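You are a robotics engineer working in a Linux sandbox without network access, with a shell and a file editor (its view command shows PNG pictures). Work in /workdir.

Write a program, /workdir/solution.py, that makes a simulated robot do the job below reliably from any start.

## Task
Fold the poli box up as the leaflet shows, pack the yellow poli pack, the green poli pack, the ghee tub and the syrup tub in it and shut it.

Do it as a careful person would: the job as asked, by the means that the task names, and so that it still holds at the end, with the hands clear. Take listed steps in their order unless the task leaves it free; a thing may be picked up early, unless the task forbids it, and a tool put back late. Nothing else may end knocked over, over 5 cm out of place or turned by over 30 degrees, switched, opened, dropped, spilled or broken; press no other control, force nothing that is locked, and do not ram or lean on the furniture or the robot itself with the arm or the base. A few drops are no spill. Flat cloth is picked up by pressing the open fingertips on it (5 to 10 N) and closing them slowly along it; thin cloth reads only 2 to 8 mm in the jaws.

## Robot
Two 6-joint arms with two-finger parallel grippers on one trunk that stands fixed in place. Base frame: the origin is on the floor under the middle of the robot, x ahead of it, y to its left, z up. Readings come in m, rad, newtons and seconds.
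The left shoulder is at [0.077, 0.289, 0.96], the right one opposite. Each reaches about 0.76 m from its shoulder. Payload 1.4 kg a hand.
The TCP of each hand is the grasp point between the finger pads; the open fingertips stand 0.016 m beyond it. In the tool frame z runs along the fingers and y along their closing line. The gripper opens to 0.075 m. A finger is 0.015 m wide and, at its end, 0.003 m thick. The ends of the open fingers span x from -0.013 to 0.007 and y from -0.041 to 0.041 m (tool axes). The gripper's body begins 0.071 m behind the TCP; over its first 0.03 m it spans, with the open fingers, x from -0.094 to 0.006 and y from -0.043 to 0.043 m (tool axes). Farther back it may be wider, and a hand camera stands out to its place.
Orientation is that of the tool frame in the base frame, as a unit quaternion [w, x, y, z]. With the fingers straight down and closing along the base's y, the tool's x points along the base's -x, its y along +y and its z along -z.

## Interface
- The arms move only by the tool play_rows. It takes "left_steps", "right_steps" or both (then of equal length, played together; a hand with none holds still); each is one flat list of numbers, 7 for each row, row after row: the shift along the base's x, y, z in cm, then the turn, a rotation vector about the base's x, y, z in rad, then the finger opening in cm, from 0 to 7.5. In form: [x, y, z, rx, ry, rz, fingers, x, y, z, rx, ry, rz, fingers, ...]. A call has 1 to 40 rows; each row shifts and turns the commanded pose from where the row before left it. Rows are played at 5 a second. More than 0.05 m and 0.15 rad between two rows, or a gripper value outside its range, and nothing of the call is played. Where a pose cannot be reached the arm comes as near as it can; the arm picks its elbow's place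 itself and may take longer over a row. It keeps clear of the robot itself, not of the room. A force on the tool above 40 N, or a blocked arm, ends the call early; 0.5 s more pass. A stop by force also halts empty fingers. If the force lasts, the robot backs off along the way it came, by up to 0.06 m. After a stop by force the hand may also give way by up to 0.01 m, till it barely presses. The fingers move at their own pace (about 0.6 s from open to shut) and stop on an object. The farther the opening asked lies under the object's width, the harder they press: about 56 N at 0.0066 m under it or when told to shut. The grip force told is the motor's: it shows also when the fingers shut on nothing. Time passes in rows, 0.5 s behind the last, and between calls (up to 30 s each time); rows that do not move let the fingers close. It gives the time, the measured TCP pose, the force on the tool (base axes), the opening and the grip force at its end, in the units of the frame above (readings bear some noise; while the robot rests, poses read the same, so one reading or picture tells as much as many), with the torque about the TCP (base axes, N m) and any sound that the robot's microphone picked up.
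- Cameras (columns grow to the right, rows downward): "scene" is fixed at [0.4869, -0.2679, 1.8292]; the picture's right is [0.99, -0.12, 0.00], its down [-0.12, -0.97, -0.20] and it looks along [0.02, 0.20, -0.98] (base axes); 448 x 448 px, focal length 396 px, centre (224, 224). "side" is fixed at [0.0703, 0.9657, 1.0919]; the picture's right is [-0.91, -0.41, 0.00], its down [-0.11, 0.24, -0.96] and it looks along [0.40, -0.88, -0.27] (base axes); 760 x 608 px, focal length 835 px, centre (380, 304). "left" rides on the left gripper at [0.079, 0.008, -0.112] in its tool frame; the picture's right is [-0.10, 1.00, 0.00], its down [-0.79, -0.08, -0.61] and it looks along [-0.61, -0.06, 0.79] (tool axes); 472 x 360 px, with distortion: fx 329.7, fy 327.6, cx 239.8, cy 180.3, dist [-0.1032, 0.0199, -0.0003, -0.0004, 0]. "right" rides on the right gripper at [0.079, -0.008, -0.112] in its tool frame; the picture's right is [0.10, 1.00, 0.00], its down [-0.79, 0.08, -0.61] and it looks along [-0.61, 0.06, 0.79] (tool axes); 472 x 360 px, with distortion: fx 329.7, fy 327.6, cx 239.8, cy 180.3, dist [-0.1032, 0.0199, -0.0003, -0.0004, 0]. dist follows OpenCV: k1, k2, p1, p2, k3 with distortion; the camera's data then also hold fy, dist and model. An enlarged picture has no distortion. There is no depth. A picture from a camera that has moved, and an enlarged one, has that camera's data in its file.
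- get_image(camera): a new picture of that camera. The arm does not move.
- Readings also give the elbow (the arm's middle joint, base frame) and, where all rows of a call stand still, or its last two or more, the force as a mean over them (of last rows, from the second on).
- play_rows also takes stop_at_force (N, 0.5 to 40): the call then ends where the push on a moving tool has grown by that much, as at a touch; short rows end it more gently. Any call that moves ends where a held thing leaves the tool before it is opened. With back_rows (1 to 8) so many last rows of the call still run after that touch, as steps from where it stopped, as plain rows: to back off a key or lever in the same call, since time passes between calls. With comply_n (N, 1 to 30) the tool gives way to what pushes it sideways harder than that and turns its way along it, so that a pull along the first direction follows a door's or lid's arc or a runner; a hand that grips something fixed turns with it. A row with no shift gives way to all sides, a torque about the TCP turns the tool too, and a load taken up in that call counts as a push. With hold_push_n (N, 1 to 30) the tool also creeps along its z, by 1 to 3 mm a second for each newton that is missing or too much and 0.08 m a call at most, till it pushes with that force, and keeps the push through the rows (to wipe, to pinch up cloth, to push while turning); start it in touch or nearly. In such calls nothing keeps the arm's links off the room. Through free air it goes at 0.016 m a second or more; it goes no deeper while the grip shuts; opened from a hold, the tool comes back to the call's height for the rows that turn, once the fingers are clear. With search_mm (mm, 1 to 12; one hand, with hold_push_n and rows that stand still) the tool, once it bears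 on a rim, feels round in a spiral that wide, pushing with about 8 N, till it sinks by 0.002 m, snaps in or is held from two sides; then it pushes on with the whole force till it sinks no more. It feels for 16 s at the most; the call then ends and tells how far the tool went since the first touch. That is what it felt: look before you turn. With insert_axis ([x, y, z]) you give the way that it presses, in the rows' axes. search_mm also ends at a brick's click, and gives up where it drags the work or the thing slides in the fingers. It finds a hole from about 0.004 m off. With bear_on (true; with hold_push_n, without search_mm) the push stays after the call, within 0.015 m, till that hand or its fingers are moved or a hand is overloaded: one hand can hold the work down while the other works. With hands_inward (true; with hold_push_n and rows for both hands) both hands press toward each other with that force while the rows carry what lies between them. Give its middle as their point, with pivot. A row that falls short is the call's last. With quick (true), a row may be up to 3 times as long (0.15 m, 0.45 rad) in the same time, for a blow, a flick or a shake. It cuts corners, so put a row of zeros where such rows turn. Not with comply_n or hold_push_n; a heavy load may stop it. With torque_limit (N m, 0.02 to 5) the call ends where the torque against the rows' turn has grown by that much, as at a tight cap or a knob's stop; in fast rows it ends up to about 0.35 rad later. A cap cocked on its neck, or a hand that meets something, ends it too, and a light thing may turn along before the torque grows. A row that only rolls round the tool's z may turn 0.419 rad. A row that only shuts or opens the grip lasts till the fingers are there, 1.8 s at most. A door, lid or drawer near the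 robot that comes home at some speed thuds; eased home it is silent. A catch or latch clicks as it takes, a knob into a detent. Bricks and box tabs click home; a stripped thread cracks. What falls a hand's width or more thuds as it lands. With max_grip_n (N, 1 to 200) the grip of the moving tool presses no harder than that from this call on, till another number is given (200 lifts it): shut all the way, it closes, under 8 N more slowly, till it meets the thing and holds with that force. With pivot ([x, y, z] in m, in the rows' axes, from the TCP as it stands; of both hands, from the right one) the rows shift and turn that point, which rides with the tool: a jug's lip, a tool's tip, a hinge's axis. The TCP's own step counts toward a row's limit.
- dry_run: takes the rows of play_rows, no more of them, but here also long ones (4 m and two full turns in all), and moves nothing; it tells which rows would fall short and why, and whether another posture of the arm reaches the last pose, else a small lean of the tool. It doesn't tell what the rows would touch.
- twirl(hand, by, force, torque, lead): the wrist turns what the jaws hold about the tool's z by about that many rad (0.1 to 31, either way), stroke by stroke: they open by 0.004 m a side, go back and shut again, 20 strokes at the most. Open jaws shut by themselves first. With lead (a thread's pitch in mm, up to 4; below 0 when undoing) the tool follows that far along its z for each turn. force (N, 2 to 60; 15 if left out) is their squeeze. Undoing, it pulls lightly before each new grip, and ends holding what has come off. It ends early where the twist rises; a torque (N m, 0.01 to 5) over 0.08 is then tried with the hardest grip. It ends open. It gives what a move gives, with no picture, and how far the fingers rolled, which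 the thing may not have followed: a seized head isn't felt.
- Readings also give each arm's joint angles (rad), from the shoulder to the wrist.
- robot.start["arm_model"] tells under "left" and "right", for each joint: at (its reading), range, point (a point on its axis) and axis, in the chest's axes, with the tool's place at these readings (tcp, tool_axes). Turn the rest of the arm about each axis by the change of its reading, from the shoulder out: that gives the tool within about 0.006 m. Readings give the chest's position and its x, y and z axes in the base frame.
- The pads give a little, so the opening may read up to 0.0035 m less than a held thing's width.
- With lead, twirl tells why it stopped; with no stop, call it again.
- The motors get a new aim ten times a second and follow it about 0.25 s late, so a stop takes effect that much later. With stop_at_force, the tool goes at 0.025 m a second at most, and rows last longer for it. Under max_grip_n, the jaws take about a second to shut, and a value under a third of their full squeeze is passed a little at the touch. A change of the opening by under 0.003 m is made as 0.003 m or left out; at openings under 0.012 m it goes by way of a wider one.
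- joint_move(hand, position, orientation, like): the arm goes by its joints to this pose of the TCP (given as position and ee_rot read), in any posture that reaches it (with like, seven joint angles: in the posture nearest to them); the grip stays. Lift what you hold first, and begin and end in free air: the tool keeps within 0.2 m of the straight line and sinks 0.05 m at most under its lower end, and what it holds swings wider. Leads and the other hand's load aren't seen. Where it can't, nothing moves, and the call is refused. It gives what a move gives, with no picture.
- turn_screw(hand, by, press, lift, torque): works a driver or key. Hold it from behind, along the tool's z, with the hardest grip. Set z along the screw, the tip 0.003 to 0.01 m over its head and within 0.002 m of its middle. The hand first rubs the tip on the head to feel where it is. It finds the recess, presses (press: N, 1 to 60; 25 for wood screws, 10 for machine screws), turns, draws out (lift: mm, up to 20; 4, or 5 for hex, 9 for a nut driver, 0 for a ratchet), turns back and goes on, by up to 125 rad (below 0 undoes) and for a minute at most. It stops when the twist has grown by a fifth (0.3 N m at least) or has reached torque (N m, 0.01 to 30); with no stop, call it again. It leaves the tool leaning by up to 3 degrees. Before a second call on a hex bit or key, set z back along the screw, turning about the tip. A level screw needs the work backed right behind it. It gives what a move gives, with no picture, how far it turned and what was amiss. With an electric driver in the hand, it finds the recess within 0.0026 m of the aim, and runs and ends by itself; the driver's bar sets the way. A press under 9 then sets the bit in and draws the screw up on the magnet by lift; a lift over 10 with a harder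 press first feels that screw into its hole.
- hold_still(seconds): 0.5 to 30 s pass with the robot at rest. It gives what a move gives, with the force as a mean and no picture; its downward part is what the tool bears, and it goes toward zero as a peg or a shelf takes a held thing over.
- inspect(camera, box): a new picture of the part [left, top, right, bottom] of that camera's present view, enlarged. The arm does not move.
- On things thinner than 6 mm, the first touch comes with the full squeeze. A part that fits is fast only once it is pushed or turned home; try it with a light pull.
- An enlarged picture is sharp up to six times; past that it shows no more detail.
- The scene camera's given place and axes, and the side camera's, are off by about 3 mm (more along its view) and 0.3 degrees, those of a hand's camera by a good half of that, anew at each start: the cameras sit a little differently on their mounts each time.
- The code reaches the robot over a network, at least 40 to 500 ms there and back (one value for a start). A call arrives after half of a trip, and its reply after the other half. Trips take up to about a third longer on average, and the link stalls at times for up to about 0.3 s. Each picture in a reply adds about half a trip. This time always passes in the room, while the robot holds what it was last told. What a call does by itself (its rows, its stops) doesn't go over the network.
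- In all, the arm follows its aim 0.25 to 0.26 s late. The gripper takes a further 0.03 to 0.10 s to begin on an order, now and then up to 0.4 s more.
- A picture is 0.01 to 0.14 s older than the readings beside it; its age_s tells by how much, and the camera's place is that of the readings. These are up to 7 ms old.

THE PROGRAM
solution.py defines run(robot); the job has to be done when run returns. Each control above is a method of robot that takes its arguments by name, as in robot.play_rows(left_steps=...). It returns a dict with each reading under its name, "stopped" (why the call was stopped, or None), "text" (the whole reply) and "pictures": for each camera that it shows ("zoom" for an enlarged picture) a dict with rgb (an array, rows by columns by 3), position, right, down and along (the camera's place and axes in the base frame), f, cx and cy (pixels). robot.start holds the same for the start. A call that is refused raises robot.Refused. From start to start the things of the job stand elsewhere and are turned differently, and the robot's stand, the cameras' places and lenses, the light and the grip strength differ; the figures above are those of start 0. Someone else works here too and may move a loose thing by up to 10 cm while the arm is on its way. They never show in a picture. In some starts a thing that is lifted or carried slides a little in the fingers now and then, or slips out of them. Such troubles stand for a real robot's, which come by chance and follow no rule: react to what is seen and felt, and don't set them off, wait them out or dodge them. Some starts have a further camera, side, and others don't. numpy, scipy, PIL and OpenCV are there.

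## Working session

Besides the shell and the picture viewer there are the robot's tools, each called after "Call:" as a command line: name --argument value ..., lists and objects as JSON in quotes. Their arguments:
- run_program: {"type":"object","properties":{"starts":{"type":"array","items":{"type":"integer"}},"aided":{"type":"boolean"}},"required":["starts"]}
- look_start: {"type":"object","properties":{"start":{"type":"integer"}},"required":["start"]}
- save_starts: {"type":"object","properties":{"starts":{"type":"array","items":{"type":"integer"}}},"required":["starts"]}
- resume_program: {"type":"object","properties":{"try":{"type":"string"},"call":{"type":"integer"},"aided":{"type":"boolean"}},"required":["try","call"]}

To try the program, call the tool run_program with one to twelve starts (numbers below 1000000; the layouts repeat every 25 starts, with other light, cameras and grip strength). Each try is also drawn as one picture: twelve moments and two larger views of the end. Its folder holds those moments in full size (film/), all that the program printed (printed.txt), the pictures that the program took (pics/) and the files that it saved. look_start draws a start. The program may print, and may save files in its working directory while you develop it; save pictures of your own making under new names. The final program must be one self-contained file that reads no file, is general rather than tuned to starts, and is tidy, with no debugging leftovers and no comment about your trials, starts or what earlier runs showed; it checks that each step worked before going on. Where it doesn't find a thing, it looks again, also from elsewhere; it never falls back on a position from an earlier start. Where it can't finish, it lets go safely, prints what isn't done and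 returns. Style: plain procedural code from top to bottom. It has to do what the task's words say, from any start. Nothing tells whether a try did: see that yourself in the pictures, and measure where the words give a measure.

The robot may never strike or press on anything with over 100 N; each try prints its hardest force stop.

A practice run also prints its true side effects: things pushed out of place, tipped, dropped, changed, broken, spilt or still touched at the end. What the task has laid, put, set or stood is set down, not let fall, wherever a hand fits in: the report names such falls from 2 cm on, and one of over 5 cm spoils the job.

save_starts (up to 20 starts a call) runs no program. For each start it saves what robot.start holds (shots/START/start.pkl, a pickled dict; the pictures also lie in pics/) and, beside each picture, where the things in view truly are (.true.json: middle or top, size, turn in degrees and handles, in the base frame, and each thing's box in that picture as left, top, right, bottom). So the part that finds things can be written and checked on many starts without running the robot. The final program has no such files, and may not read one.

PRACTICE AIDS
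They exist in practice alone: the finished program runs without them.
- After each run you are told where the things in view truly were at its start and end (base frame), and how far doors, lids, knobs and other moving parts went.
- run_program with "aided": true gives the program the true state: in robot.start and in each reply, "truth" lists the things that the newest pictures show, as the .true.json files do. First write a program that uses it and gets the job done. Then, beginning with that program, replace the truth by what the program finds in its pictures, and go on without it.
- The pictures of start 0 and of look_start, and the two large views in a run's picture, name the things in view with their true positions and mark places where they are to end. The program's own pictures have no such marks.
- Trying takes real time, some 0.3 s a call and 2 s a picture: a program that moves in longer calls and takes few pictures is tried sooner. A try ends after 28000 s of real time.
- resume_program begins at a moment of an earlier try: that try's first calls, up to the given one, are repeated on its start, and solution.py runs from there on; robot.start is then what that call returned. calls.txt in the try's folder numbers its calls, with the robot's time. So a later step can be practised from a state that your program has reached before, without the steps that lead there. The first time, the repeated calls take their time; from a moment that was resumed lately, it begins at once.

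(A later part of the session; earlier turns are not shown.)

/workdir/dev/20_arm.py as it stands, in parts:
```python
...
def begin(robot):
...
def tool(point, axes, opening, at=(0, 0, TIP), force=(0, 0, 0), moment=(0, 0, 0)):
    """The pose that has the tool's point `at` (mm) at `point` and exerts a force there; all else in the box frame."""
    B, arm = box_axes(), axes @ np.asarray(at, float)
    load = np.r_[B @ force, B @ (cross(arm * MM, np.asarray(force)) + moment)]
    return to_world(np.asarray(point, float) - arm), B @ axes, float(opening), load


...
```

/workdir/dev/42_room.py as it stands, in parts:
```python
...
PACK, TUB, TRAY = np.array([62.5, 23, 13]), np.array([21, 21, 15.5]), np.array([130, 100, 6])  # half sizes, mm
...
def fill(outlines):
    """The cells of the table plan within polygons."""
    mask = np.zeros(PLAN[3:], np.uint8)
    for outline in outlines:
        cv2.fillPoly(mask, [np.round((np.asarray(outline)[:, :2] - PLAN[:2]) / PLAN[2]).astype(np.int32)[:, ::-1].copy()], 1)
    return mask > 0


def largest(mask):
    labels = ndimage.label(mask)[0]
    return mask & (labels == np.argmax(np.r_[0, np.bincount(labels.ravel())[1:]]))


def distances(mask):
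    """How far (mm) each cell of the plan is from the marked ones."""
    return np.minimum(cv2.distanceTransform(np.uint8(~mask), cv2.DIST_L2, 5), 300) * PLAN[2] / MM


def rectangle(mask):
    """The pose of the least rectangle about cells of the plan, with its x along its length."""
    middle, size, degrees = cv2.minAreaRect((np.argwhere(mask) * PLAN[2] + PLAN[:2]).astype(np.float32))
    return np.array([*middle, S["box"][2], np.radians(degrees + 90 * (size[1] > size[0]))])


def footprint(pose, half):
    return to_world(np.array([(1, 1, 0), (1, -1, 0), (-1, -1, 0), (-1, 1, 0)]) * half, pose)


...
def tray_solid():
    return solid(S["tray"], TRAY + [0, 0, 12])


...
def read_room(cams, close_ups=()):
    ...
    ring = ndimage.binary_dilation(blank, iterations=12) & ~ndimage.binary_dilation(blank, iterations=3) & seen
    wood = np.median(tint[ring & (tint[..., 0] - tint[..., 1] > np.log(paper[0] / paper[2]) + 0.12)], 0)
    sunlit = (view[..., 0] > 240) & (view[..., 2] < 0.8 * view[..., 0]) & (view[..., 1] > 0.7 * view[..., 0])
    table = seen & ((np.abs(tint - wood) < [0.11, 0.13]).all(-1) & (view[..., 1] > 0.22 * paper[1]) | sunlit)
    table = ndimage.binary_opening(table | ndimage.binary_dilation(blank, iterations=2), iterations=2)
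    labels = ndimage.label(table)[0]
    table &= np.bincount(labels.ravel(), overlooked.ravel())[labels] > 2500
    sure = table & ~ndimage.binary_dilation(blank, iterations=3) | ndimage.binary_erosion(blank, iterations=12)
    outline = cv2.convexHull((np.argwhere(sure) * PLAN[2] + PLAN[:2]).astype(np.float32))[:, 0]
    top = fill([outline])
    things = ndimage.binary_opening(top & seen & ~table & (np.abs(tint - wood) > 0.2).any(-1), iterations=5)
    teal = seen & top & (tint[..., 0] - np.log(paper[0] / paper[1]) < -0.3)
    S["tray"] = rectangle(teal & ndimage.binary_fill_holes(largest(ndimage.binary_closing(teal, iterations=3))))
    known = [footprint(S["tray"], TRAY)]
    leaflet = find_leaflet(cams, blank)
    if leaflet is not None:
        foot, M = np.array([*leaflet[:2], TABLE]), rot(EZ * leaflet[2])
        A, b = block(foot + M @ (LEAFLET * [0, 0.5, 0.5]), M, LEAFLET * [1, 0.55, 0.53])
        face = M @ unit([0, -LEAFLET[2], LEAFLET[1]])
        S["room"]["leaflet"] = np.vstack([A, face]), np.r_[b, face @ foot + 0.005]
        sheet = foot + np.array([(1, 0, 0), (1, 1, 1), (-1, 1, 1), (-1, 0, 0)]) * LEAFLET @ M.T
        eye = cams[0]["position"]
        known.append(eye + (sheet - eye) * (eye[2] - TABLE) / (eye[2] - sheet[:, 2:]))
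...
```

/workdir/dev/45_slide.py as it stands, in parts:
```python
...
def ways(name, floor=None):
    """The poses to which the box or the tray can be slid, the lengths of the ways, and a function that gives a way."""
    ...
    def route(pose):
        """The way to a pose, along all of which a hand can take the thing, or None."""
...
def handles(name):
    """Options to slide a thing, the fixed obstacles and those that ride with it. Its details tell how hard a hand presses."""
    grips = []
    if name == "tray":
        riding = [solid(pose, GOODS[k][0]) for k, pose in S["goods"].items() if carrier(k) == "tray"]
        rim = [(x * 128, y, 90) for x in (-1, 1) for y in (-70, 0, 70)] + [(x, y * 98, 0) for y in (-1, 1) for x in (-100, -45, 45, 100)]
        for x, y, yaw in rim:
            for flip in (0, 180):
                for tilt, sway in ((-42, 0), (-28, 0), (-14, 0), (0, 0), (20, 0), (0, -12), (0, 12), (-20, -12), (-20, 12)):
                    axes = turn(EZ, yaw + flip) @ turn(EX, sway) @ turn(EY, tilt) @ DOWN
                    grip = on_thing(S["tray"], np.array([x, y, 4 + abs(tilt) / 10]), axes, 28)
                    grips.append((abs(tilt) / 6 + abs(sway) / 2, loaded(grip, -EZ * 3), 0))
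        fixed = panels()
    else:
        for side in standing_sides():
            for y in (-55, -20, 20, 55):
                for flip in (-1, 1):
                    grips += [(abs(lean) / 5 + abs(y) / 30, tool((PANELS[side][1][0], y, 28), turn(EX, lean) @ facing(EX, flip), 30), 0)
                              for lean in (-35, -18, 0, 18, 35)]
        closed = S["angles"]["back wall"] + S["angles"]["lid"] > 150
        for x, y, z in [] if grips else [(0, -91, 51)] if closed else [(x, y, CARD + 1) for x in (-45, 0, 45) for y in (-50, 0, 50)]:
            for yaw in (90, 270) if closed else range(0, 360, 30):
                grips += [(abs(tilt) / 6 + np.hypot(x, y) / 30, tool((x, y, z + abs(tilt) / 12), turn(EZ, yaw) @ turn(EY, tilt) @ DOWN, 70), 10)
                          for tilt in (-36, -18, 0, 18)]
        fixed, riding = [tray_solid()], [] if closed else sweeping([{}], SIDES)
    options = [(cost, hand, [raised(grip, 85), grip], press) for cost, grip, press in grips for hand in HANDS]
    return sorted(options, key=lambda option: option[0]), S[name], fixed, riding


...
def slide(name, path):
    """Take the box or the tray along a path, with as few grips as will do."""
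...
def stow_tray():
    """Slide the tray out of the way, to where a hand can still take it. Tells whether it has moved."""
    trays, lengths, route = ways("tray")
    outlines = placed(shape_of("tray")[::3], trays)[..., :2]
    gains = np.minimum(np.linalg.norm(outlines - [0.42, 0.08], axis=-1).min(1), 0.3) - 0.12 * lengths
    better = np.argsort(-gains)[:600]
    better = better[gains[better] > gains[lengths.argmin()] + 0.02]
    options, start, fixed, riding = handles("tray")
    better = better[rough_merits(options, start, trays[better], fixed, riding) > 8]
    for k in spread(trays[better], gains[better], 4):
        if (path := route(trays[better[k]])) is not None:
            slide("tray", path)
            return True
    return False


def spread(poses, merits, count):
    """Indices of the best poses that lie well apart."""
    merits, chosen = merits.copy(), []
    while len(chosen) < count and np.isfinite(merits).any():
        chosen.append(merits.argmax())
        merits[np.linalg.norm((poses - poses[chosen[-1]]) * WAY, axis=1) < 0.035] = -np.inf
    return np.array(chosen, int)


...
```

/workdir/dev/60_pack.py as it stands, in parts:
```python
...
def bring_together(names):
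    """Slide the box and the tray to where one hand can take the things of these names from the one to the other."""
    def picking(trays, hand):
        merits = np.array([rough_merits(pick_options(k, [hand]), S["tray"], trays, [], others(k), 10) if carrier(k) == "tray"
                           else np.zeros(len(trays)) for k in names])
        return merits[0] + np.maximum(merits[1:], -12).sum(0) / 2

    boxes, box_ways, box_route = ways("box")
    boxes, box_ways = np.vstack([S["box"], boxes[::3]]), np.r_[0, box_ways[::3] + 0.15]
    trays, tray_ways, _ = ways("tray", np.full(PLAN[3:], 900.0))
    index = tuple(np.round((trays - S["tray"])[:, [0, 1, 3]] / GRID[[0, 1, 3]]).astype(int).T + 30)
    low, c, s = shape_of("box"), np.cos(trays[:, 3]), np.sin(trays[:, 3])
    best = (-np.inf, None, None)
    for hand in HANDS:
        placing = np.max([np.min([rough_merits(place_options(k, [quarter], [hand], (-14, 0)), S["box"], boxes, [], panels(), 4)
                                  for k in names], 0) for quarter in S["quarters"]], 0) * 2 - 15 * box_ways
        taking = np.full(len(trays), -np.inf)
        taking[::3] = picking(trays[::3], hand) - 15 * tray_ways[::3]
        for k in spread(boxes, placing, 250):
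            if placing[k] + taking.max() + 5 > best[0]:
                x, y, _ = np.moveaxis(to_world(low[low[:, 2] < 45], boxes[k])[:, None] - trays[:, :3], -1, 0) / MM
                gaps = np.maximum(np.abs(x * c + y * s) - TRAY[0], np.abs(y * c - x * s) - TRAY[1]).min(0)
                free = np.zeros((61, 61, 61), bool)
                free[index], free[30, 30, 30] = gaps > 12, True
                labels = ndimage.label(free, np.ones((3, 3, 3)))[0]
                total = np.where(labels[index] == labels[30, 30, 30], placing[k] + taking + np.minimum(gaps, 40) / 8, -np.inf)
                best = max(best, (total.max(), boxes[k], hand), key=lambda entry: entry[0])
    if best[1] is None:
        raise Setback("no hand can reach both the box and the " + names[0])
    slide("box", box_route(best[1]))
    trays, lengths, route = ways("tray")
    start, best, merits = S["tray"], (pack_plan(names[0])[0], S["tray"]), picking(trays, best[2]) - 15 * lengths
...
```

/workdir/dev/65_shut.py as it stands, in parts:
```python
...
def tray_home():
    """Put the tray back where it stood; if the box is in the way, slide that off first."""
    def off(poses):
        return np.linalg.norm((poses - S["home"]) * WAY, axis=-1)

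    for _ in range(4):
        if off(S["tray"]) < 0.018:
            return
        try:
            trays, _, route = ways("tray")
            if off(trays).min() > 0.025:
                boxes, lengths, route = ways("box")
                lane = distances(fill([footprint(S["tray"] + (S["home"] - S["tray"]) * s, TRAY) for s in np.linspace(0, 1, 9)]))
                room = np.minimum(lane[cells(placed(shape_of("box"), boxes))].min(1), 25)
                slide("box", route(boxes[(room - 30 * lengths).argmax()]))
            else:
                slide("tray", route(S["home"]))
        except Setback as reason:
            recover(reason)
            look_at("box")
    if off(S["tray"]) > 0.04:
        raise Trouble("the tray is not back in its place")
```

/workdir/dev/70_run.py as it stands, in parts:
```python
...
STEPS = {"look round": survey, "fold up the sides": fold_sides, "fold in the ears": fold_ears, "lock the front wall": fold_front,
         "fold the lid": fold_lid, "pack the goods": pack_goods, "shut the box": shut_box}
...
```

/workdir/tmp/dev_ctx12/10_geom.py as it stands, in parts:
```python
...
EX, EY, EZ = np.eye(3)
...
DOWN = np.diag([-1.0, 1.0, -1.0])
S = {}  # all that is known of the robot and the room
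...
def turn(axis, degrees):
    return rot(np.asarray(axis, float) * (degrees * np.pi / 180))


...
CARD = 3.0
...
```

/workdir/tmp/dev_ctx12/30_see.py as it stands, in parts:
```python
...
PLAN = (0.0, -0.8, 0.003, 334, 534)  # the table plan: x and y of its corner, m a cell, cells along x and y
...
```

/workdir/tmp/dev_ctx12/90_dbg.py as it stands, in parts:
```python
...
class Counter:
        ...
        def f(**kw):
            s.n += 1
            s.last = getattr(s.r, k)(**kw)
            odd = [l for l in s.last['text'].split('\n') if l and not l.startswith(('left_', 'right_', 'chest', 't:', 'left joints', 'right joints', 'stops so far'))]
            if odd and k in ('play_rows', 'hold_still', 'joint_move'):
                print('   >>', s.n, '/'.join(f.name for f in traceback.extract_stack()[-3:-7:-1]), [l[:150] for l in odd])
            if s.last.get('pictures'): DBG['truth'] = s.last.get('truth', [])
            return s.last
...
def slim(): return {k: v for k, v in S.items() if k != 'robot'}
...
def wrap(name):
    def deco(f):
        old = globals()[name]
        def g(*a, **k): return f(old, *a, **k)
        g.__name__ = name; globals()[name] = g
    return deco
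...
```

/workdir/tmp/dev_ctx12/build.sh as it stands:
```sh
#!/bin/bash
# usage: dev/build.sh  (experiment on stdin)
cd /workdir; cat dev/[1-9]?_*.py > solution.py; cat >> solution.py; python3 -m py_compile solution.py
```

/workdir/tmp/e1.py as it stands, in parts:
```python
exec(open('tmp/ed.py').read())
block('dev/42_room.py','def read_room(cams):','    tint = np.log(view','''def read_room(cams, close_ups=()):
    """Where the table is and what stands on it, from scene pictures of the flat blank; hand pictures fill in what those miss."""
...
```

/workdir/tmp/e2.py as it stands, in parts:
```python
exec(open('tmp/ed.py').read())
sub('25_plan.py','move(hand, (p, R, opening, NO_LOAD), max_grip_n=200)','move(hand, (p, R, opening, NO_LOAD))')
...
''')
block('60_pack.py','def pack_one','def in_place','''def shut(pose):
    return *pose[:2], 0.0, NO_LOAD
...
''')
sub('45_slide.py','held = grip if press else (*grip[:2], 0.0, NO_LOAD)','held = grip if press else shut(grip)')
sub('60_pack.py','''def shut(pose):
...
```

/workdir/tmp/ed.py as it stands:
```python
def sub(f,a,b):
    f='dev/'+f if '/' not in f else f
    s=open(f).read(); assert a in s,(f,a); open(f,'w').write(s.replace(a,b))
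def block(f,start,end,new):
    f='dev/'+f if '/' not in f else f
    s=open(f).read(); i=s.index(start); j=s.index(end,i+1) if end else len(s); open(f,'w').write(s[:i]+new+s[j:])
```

View /workdir/tmp/a.png

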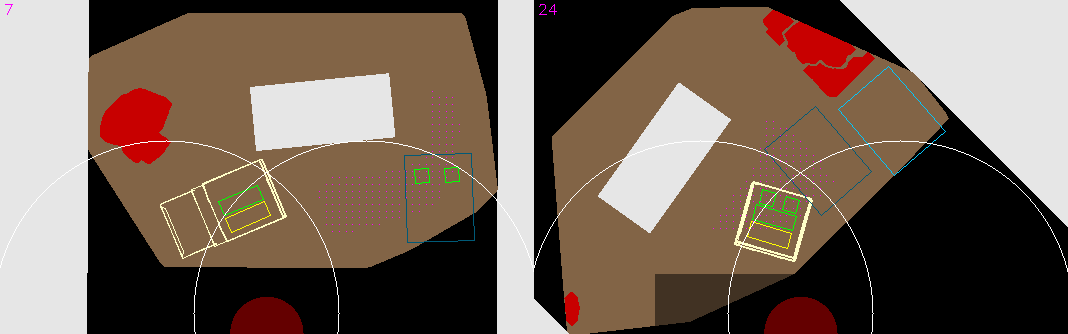

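```bash
cd /workdir; export OMP_NUM_THREADS=1
python3 - <<'E'
exec(open('tmp/ed.py').read())
block('45_slide.py','        for x, y, z in [] if grips','        fixed, riding = [tray_solid()]','''        for x, y in [] if grips else [(x, y) for x in (-45, 0, 45) for y in (-40, 5, 50)]:
            for yaw in range(0, 360, 30):
                grips += [(abs(tilt) / 6 + np.hypot(x, y) / 30, tool((x, y, CARD + 1 + 45 * closed + abs(tilt) / 12),
                                                                      turn(EZ, yaw) @ turn(EY, tilt) @ DOWN, 70), 10) for tilt in (-36, -18, 0, 18)]
''')
sub('60_pack.py','free[index], free[30, 30, 30] = gaps > 12, True','free[index], free[29:32, 29:32, 29:32] = gaps > 12, True')
sub('60_pack.py','''    trays, tray_ways, _ = ways("tray", np.full(PLAN[3:], 900.0))
''','''    trays, tray_ways, _ = ways("tray", np.full(PLAN[3:], 900.0))
    some = (np.arange(len(trays)) % 3 == 0) | (tray_ways < 0.1)
''')
sub('60_pack.py','taking[::3] = picking(trays[::3], hand) - 15 * tray_ways[::3]','taking[some] = picking(trays[some], hand) - 15 * tray_ways[some]')
sub('42_room.py','''    outline = cv2.convexHull((np.argwhere(sure) * PLAN[2] + PLAN[:2]).astype(np.float32))[:, 0]
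    top = fill([outline])
    things = ndimage.binary_opening(top & seen & ~table & (np.abs(tint - wood) > 0.2).any(-1), iterations=5)
    teal = seen & top & (tint[..., 0] - np.log(paper[0] / paper[1]) < -0.3)
    S["tray"] = rectangle(teal & ndimage.binary_fill_holes(largest(ndimage.binary_closing(teal, iterations=3))))
    known = [footprint(S["tray"], TRAY)]
''','''    teal = seen & (distances(fill([hull(sure)])) < 60) & (tint[..., 0] - np.log(paper[0] / paper[1]) < -0.3)
    S["tray"] = rectangle(teal & ndimage.binary_fill_holes(largest(ndimage.binary_closing(teal, iterations=3))))
    known = [footprint(S["tray"], TRAY)]
    outline = hull(sure | fill([footprint(S["tray"], TRAY - 10)]))
    top = fill([outline])
    things = ndimage.binary_opening(top & seen & ~table & (np.abs(tint - wood) > 0.2).any(-1), iterations=5)
''')
sub('42_room.py','def largest(mask):','''def hull(mask):
    return cv2.convexHull((np.argwhere(mask) * PLAN[2] + PLAN[:2]).astype(np.float32))[:, 0]


def largest(mask):''')
sub('42_room.py','cv2.minAreaRect((np.argwhere(mask) * PLAN[2] + PLAN[:2]).astype(np.float32))','cv2.minAreaRect(hull(mask))')
block('45_slide.py','    for k in spread(trays[better]','def spread','''    path = best_route(trays[better], gains[better], route)
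    if path is not None:
        slide("tray", path)
    return path is not None


def best_route(poses, merits, route):
    """The way to the best of these poses that has one, or None."""
    return next((path for k in spread(poses, merits, 6) if (path := route(poses[k])) is not None), None)


''')
sub('65_shut.py','slide("box", route(boxes[(room - 30 * lengths).argmax()]))','slide("box", best_route(boxes, room - 30 * lengths, route))')
E
dev/build.sh <<'E'
def run(robot):
    sys.stdout = open('log.txt', 'w', buffering=1)
    try:
        begin(Counter(robot)); STEPS['look round']()
    except Exception: traceback.print_exc(file=sys.stdout)
@wrap('read_room')
def _(f, *a):
    if len(a) > 1: open('room.pkz', 'wb').write(zlib.compress(pickle.dumps((slim(), a)), 1))
    f(*a)
E
(tmp/allideal.sh 0 7 7 24 &)
```

```text
(no output)
```

Call:
run_program --starts '[3,13,2,7]' --aided false

```text
start 3: the program ran to its end; ended at 137 s after 45 calls; force stops 0; side effects: none; picture: runs/089_start3/film.png
truly, at the start (base frame, m): poli box middle [0.401, 0.271, 0.741], turned 36.0 degrees; poli pack middle [0.54, -0.074, 0.757], turned 122.0 degrees; poli box inside top [0.4, 0.273, 0.743], turned 36.0 degrees; poli pack middle [0.607, -0.032, 0.757], turned 122.0 degrees; ghee tub middle [0.703, -0.024, 0.759], turned 122.0 degrees; syrup tub middle [0.655, 0.052, 0.759], turned 122.0 degrees; poli box left side middle [0.308, 0.203, 0.741], turned to 0.0 degrees (shut 90.0, open 0.0); poli box left back ear middle [0.237, 0.3, 0.741], turned to 0.0 degrees (shut 90.0, open 0.0); poli box left front ear middle [0.38, 0.104, 0.741], turned to -0.0 degrees (shut 90.0, open 0.0); poli box back wall middle [0.329, 0.368, 0.741], turned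 to -0.0 degrees (shut 90.0, open 0.0); poli box front wall middle [0.472, 0.174, 0.741], turned to -0.0 degrees (shut 90.0, open 0.0); poli box wall top middle [0.489, 0.152, 0.741], turned to -0.0 degrees (shut 90.0, open 0.0); poli box inner wall middle [0.505, 0.13, 0.741], turned to 0.0 degrees (shut 90.0, open 0.0); poli box right side middle [0.494, 0.34, 0.741], turned to 0.0 degrees (shut 90.0, open 0.0); poli box left lid wing middle [0.174, 0.401, 0.741], turned to 0.0 degrees (shut 90.0, open 0.0); poli box right back ear middle [0.423, 0.436, 0.741], turned to 0.0 degrees (shut 90.0, open 0.0)
truly, at the end (base frame, m): poli box middle [0.401, 0.271, 0.741], turned 36.0 degrees; poli pack middle [0.54, -0.074, 0.757], turned 122.0 degrees; poli box inside top [0.4, 0.273, 0.743], turned 36.0 degrees; poli pack middle [0.607, -0.032, 0.757], turned 122.0 degrees; ghee tub middle [0.703, -0.024, 0.759], turned 122.0 degrees; syrup tub middle [0.655, 0.052, 0.759], turned 122.0 degrees
truly, parts that move: poli box left side turns from 90 (shut) to 0 (open) degrees: 0 at the start, 0 to 0 on the way, 0 at the end; poli box left back ear turns from 90 (shut) to 0 (open) degrees: 0 at the start, 0 to 0 on the way, 0 at the end; poli box left front ear turns from 90 (shut) to 0 (open) degrees: -0 at the start, -0 to -0 on the way, -0 at the end; poli box back wall turns from 90 (shut) to 0 (open) degrees: -0 at the start, -0 to -0 on the way, -0 at the end; poli box front wall turns from 90 (shut) to 0 (open) degrees: -0 at the start, -0 to -0 on the way, -0 at the end; poli box wall top turns from 90 (shut) to 0 (open) degrees: -0 at the start, -0 to -0 on the way, -0 at the end; poli box inner wall turns from 90 (shut) to 0 (open) degrees: 0 at the start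, 0 to 0 on the way, 0 at the end; poli box right side turns from 90 (shut) to 0 (open) degrees: 0 at the start, 0 to 0 on the way, 0 at the end

start 13: the program ran to its end; ended at 154 s after 45 calls; force stops 0; side effects: none; picture: runs/089_start13/film.png
truly, at the start (base frame, m): poli box middle [0.256, 0.18, 0.741], turned 57.0 degrees; poli pack middle [0.614, 0.087, 0.757], turned -37.0 degrees; poli box inside top [0.254, 0.181, 0.743], turned 57.0 degrees; poli pack middle [0.566, 0.023, 0.757], turned -37.0 degrees; ghee tub middle [0.48, -0.019, 0.759], turned -37.0 degrees; syrup tub middle [0.552, -0.072, 0.759], turned -37.0 degrees; poli box left front ear middle [0.297, 0.017, 0.741], turned to -0.0 degrees (shut 90.0, open 0.0); poli box front wall middle [0.357, 0.115, 0.741], turned to -0.0 degrees (shut 90.0, open 0.0); poli box left side middle [0.193, 0.082, 0.741], turned to 0.0 degrees (shut 90.0, open 0.0); poli box right side middle [0.318, 0.277, 0.741], turned to 0.0 degrees (shut 90.0, open 0.0); poli box wall top middle [0.38, 0.1, 0.741], turned to -0.0 degrees (shut 90.0, open 0.0); poli box right front ear middle [0.421, 0.211, 0.741], turned to -0.0 degrees (shut 90.0, open 0.0); poli box inner wall middle [0.403, 0.086, 0.741], turned to 0.0 degrees (shut 90.0, open 0.0); poli box back wall middle [0.154, 0.245, 0.741], turned to -0.0 degrees (shut 90.0, open 0.0); poli box right back ear middle [0.217, 0.342, 0.741], turned to 0.0 degrees (shut 90.0, open 0.0); poli box lid middle [0.057, 0.307, 0.741], turned to 0.0 degrees (shut 90.0, open 0.0)
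truly, at the end (base frame, m): poli box middle [0.256, 0.18, 0.741], turned 57.0 degrees; poli pack middle [0.614, 0.087, 0.757], turned -37.0 degrees; poli box inside top [0.254, 0.181, 0.743], turned 57.0 degrees; poli pack middle [0.566, 0.023, 0.757], turned -37.0 degrees; ghee tub middle [0.48, -0.019, 0.759], turned -37.0 degrees; syrup tub middle [0.552, -0.072, 0.759], turned -37.0 degrees
truly, parts that move: poli box left front ear turns from 90 (shut) to 0 (open) degrees: -0 at the start, -0 to -0 on the way, -0 at the end; poli box front wall turns from 90 (shut) to 0 (open) degrees: -0 at the start, -0 to -0 on the way, -0 at the end; poli box left side turns from 90 (shut) to 0 (open) degrees: 0 at the start, 0 to 0 on the way, 0 at the end; poli box right side turns from 90 (shut) to 0 (open) degrees: 0 at the start, 0 to 0 on the way, 0 at the end; poli box wall top turns from 90 (shut) to 0 (open) degrees: -0 at the start, -0 to -0 on the way, -0 at the end; poli box right front ear turns from 90 (shut) to 0 (open) degrees: -0 at the start, -0 to -0 on the way, -0 at the end; poli box inner wall turns from 90 (shut) to 0 (open) degrees: 0 at the start, 0 to 0 on the way, 0 at the end; poli box back wall turns from 90 (shut) to 0 (open) degrees: -0 at the start, -0 to -0 on the way, -0 at the end

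start 2: the program ran to its end; ended at 140 s after 46 calls; force stops 0; side effects: none; picture: runs/089_start2/film.png
truly, at the start (base frame, m): poli box middle [0.31, 0.237, 0.741], turned 46.0 degrees; poli pack middle [0.545, 0.028, 0.757], turned -34.0 degrees; poli box inside top [0.309, 0.238, 0.743], turned 46.0 degrees; poli pack middle [0.5, -0.038, 0.757], turned -34.0 degrees; ghee tub middle [0.415, -0.083, 0.759], turned -34.0 degrees; syrup tub middle [0.49, -0.134, 0.759], turned -34.0 degrees; poli box front wall middle [0.398, 0.153, 0.741], turned to -0.0 degrees (shut 90.0, open 0.0); poli box right side middle [0.391, 0.321, 0.741], turned to 0.0 degrees (shut 90.0, open 0.0); poli box left side middle [0.23, 0.154, 0.741], turned to 0.0 degrees (shut 90.0, open 0.0); poli box back wall middle [0.223, 0.321, 0.741], turned to -0.0 degrees (shut 90.0, open 0.0); poli box wall top middle [0.417, 0.134, 0.741], turned to -0.0 degrees (shut 90.0, open 0.0); poli box right front ear middle [0.479, 0.236, 0.741], turned to -0.0 degrees (shut 90.0, open 0.0); poli box left front ear middle [0.319, 0.069, 0.741], turned to -0.0 degrees (shut 90.0, open 0.0); poli box inner wall middle [0.437, 0.116, 0.741], turned to 0.0 degrees (shut 90.0, open 0.0); poli box right back ear middle [0.304, 0.404, 0.741], turned to 0.0 degrees (shut 90.0, open 0.0); poli box left back ear middle [0.144, 0.237, 0.741], turned to 0.0 degrees (shut 90.0, open 0.0)
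truly, at the end (base frame, m): poli box middle [0.31, 0.237, 0.741], turned 46.0 degrees; poli pack middle [0.545, 0.028, 0.757], turned -34.0 degrees; poli box inside top [0.309, 0.238, 0.743], turned 46.0 degrees; poli pack middle [0.5, -0.038, 0.757], turned -34.0 degrees; ghee tub middle [0.415, -0.083, 0.759], turned -34.0 degrees; syrup tub middle [0.49, -0.134, 0.759], turned -34.0 degrees
truly, parts that move: poli box front wall turns from 90 (shut) to 0 (open) degrees: -0 at the start, -0 to -0 on the way, -0 at the end; poli box right side turns from 90 (shut) to 0 (open) degrees: 0 at the start, 0 to 0 on the way, 0 at the end; poli box left side turns from 90 (shut) to 0 (open) degrees: 0 at the start, 0 to 0 on the way, 0 at the end; poli box back wall turns from 90 (shut) to 0 (open) degrees: -0 at the start, -0 to -0 on the way, -0 at the end; poli box wall top turns from 90 (shut) to 0 (open) degrees: -0 at the start, -0 to -0 on the way, -0 at the end; poli box right front ear turns from 90 (shut) to 0 (open) degrees: -0 at the start, -0 to -0 on the way, -0 at the end; poli box left front ear turns from 90 (shut) to 0 (open) degrees: -0 at the start, -0 to -0 on the way, -0 at the end; poli box inner wall turns from 90 (shut) to 0 (open) degrees: 0 at the start, 0 to 0 on the way, 0 at the end

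start 7: the program ran to its end; ended at 168 s after 51 calls; force stops 0; side effects: none; picture: runs/089_start7/film.png
truly, at the start (base frame, m): poli box middle [0.359, -0.152, 0.741], turned 3.0 degrees; poli pack middle [0.31, -0.517, 0.757], turned 92.0 degrees; poli box inside top [0.359, -0.15, 0.743], turned 3.0 degrees; poli pack middle [0.39, -0.514, 0.757], turned 92.0 degrees; ghee tub middle [0.476, -0.556, 0.759], turned 92.0 degrees; syrup tub middle [0.473, -0.466, 0.759], turned 92.0 degrees; poli box left back ear middle [0.237, -0.038, 0.741], turned to 0.0 degrees (shut 90.0, open 0.0); poli box back wall middle [0.352, -0.031, 0.741], turned to -0.0 degrees (shut 90.0, open 0.0); poli box left lid wing middle [0.24, 0.081, 0.741], turned to 0.0 degrees (shut 90.0, open 0.0); poli box lid middle [0.346, 0.084, 0.741], turned to 0.0 degrees (shut 90.0, open 0.0); poli box left side middle [0.244, -0.158, 0.741], turned to 0.0 degrees (shut 90.0, open 0.0); poli box right back ear middle [0.468, -0.025, 0.741], turned to 0.0 degrees (shut 90.0, open 0.0); poli box right lid wing middle [0.451, 0.093, 0.741], turned to 0.0 degrees (shut 90.0, open 0.0); poli box lid flap middle [0.34, 0.195, 0.741], turned to 0.0 degrees (shut 90.0, open 0.0); poli box right side middle [0.475, -0.145, 0.741], turned to 0.0 degrees (shut 90.0, open 0.0); poli box left front ear middle [0.251, -0.281, 0.741], turned to -0.0 degrees (shut 90.0, open 0.0)
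truly, at the end (base frame, m): poli box middle [0.359, -0.152, 0.741], turned 3.0 degrees; poli pack middle [0.31, -0.517, 0.757], turned 92.0 degrees; poli box inside top [0.359, -0.15, 0.743], turned 3.0 degrees; poli pack middle [0.39, -0.514, 0.757], turned 92.0 degrees; ghee tub middle [0.476, -0.556, 0.759], turned 92.0 degrees; syrup tub middle [0.473, -0.466, 0.759], turned 92.0 degrees
truly, parts that move: poli box left back ear turns from 90 (shut) to 0 (open) degrees: 0 at the start, 0 to 0 on the way, 0 at the end; poli box back wall turns from 90 (shut) to 0 (open) degrees: -0 at the start, -0 to -0 on the way, -0 at the end; poli box left lid wing turns from 90 (shut) to 0 (open) degrees: 0 at the start, 0 to 0 on the way, 0 at the end; poli box lid turns from 90 (shut) to 0 (open) degrees: 0 at the start, 0 to 0 on the way, 0 at the end; poli box left side turns from 90 (shut) to 0 (open) degrees: 0 at the start, 0 to 0 on the way, 0 at the end; poli box right back ear turns from 90 (shut) to 0 (open) degrees: 0 at the start, 0 to 0 on the way, 0 at the end; poli box right lid wing turns from 90 (shut) to 0 (open) degrees: 0 at the start, 0 to 0 on the way, 0 at the end; poli box lid flap turns from 90 (shut) to 0 (open) degrees: 0 at the start, 0 to 0 on the way, 0 at the end
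```

```bash
cd /workdir; tail -1 tmp/ideal/{7,24}.txt; ls runs | tail -8; wc -l dev/*.py
```

```text
085_start23
086_start23
087_start23
088_start23
089_start13
089_start2
089_start3
089_start7
   150 dev/10_geom.py
   225 dev/20_arm.py
   238 dev/25_plan.py
   135 dev/30_see.py
   150 dev/40_cal.py
   222 dev/42_room.py
   308 dev/44_track.py
   275 dev/45_slide.py
   121 dev/50_fold.py
    94 dev/52_pry.py
   160 dev/55_fold2.py
    95 dev/57_lid.py
   148 dev/60_pack.py
   114 dev/65_shut.py
    53 dev/70_run.py
   113 dev/90_dbg.py
    41 dev/base0.py
    20 dev/kin.py
     2 dev/outline.py
  2664 totaltail: option used in invalid context -- 1
```

```bash
cd /workdir; for s in 3 13 2 7; do echo "== $s"; tmp/L runs/089_start$s/log.txt | grep -v 'hardest press' | tail -25; done; cat tmp/t38.py; cat tmp/allideal.sh
```

```text
== 3
== look round
cal True [0, 1, 2, 2, 2, 2, 1, 3, 2, 1, 2, 4, 5, 4, 11] [406, 273, 36] z 739.2
 see tray #44 q0.98 d[-3, 0, 0]
 see YPP #45 WIDE q1.00 d[-74, -46, -90]
 see GPP #45 WIDE q0.63 d[-5, -3, -90]
 see GT #45 WIDE q0.82 d[94, 5, 0]
 see ST #45 WIDE q0.67 d[45, 81, 0]
@45 stage look round t=136 real=95
== 13
== look round
cal True [1, 2, 1, 2, 3, 1, 2, 1, 2, 3, 2, 1, 2, 3] [252, 175, 57] z 740.0
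 see tray #44 q0.97 d[-2, -1, 0]
 see YPP #45 WIDE q1.00 d[50, 68, -90]
 see GPP #45 WIDE q0.59 d[2, 4, -90]
 see GT #45 WIDE q0.97 d[-82, -36, 0]
 see ST #45 WIDE q0.70 d[-10, -90, 0]
@45 stage look round t=151 real=102
== 2
== look round
cal True [1, 1, 2, 2, 3, 1, 1, 1, 2, 1, 2, 2, 3, 3, 2] [309, 237, 46] z 740.3
 see tray #45 q0.96 d[-2, -1, 0]
 see YPP #46 WIDE q1.00 d[47, 70, 90]
 see GPP #46 WIDE q0.56 d[3, 4, 90]
 see GT #46 WIDE q0.90 d[-82, -40, 0]
 see ST #46 WIDE q0.65 d[-7, -92, 0]
@46 stage look round t=138 real=96
== 7
== look round
cal True [0, 1, 1, 1, 1, 1, 2, 2, 2, 2, 2, 2, 2, 1, 2] [363, -153, 3] z 740.7
 see tray #44 q0.99 d[-3, 3, 0]
 see YPP #45 WIDE q0.15 NO d[0, 0, 0]
 see YPP #46 q0.04 NO d[0, 0, 0]
 see YPP #47 WIDE q0.14 NO d[0, 0, 0]
 see YPP #50 right WIDE q0.66 d[-82, -52, -90]
 see YPP #51 q0.07 NO d[0, 0, 0]
 see GPP #51 WIDE q0.66 d[-5, 0, -89]
 see GT #51 WIDE q0.84 d[84, -44, 0]
 see ST #51 WIDE q0.69 d[81, 46, 0]
@51 stage look round t=166 real=107
exec(open('/workdir/tmp/pv.py').read())
ims=[]
for i in (13,3,2,23,0,5):
    d,n=unz(glob.glob(f'runs/082_start{i}/state_3?.pkz')[0]); S.update(d)
    v=plan_view(corrected(S['scene']),TABLE).astype(np.uint8)[...,::-1].copy()
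    for m,c in ((S['top']>0,(0,255,0)),(S['clutter']==0,(0,0,255))):
        cv2.drawContours(v,cv2.findContours(np.uint8(m),cv2.RETR_LIST,cv2.CHAIN_APPROX_NONE)[0],-1,c,1)
    for f,_ in S['feet'].values(): c=cells(f); cv2.circle(v,(int(c[1]),int(c[0])),int(.52/PLAN[2]),(255,255,255),1)
    v=np.ascontiguousarray(v[::-1,::-1]); cv2.putText(v,str(i),(3,14),0,.5,(255,0,255),1); ims.append(v)
print(PLAN); grid(ims)
#!/bin/bash
# usage: allideal.sh FIRST LAST layouts...
cd /workdir; export OMP_NUM_THREADS=1 SNAP=1; a=$1; b=$2; shift 2
rm -rf tmp/snap; mkdir tmp/snap; cp dev/[1-9]?_*.py tmp/snap/
printf '%s\n' "$@" | xargs -P ${P:-2} -I{} nice python3 tmp/ideal.py $a $b {} >/dev/null 2>&1
```

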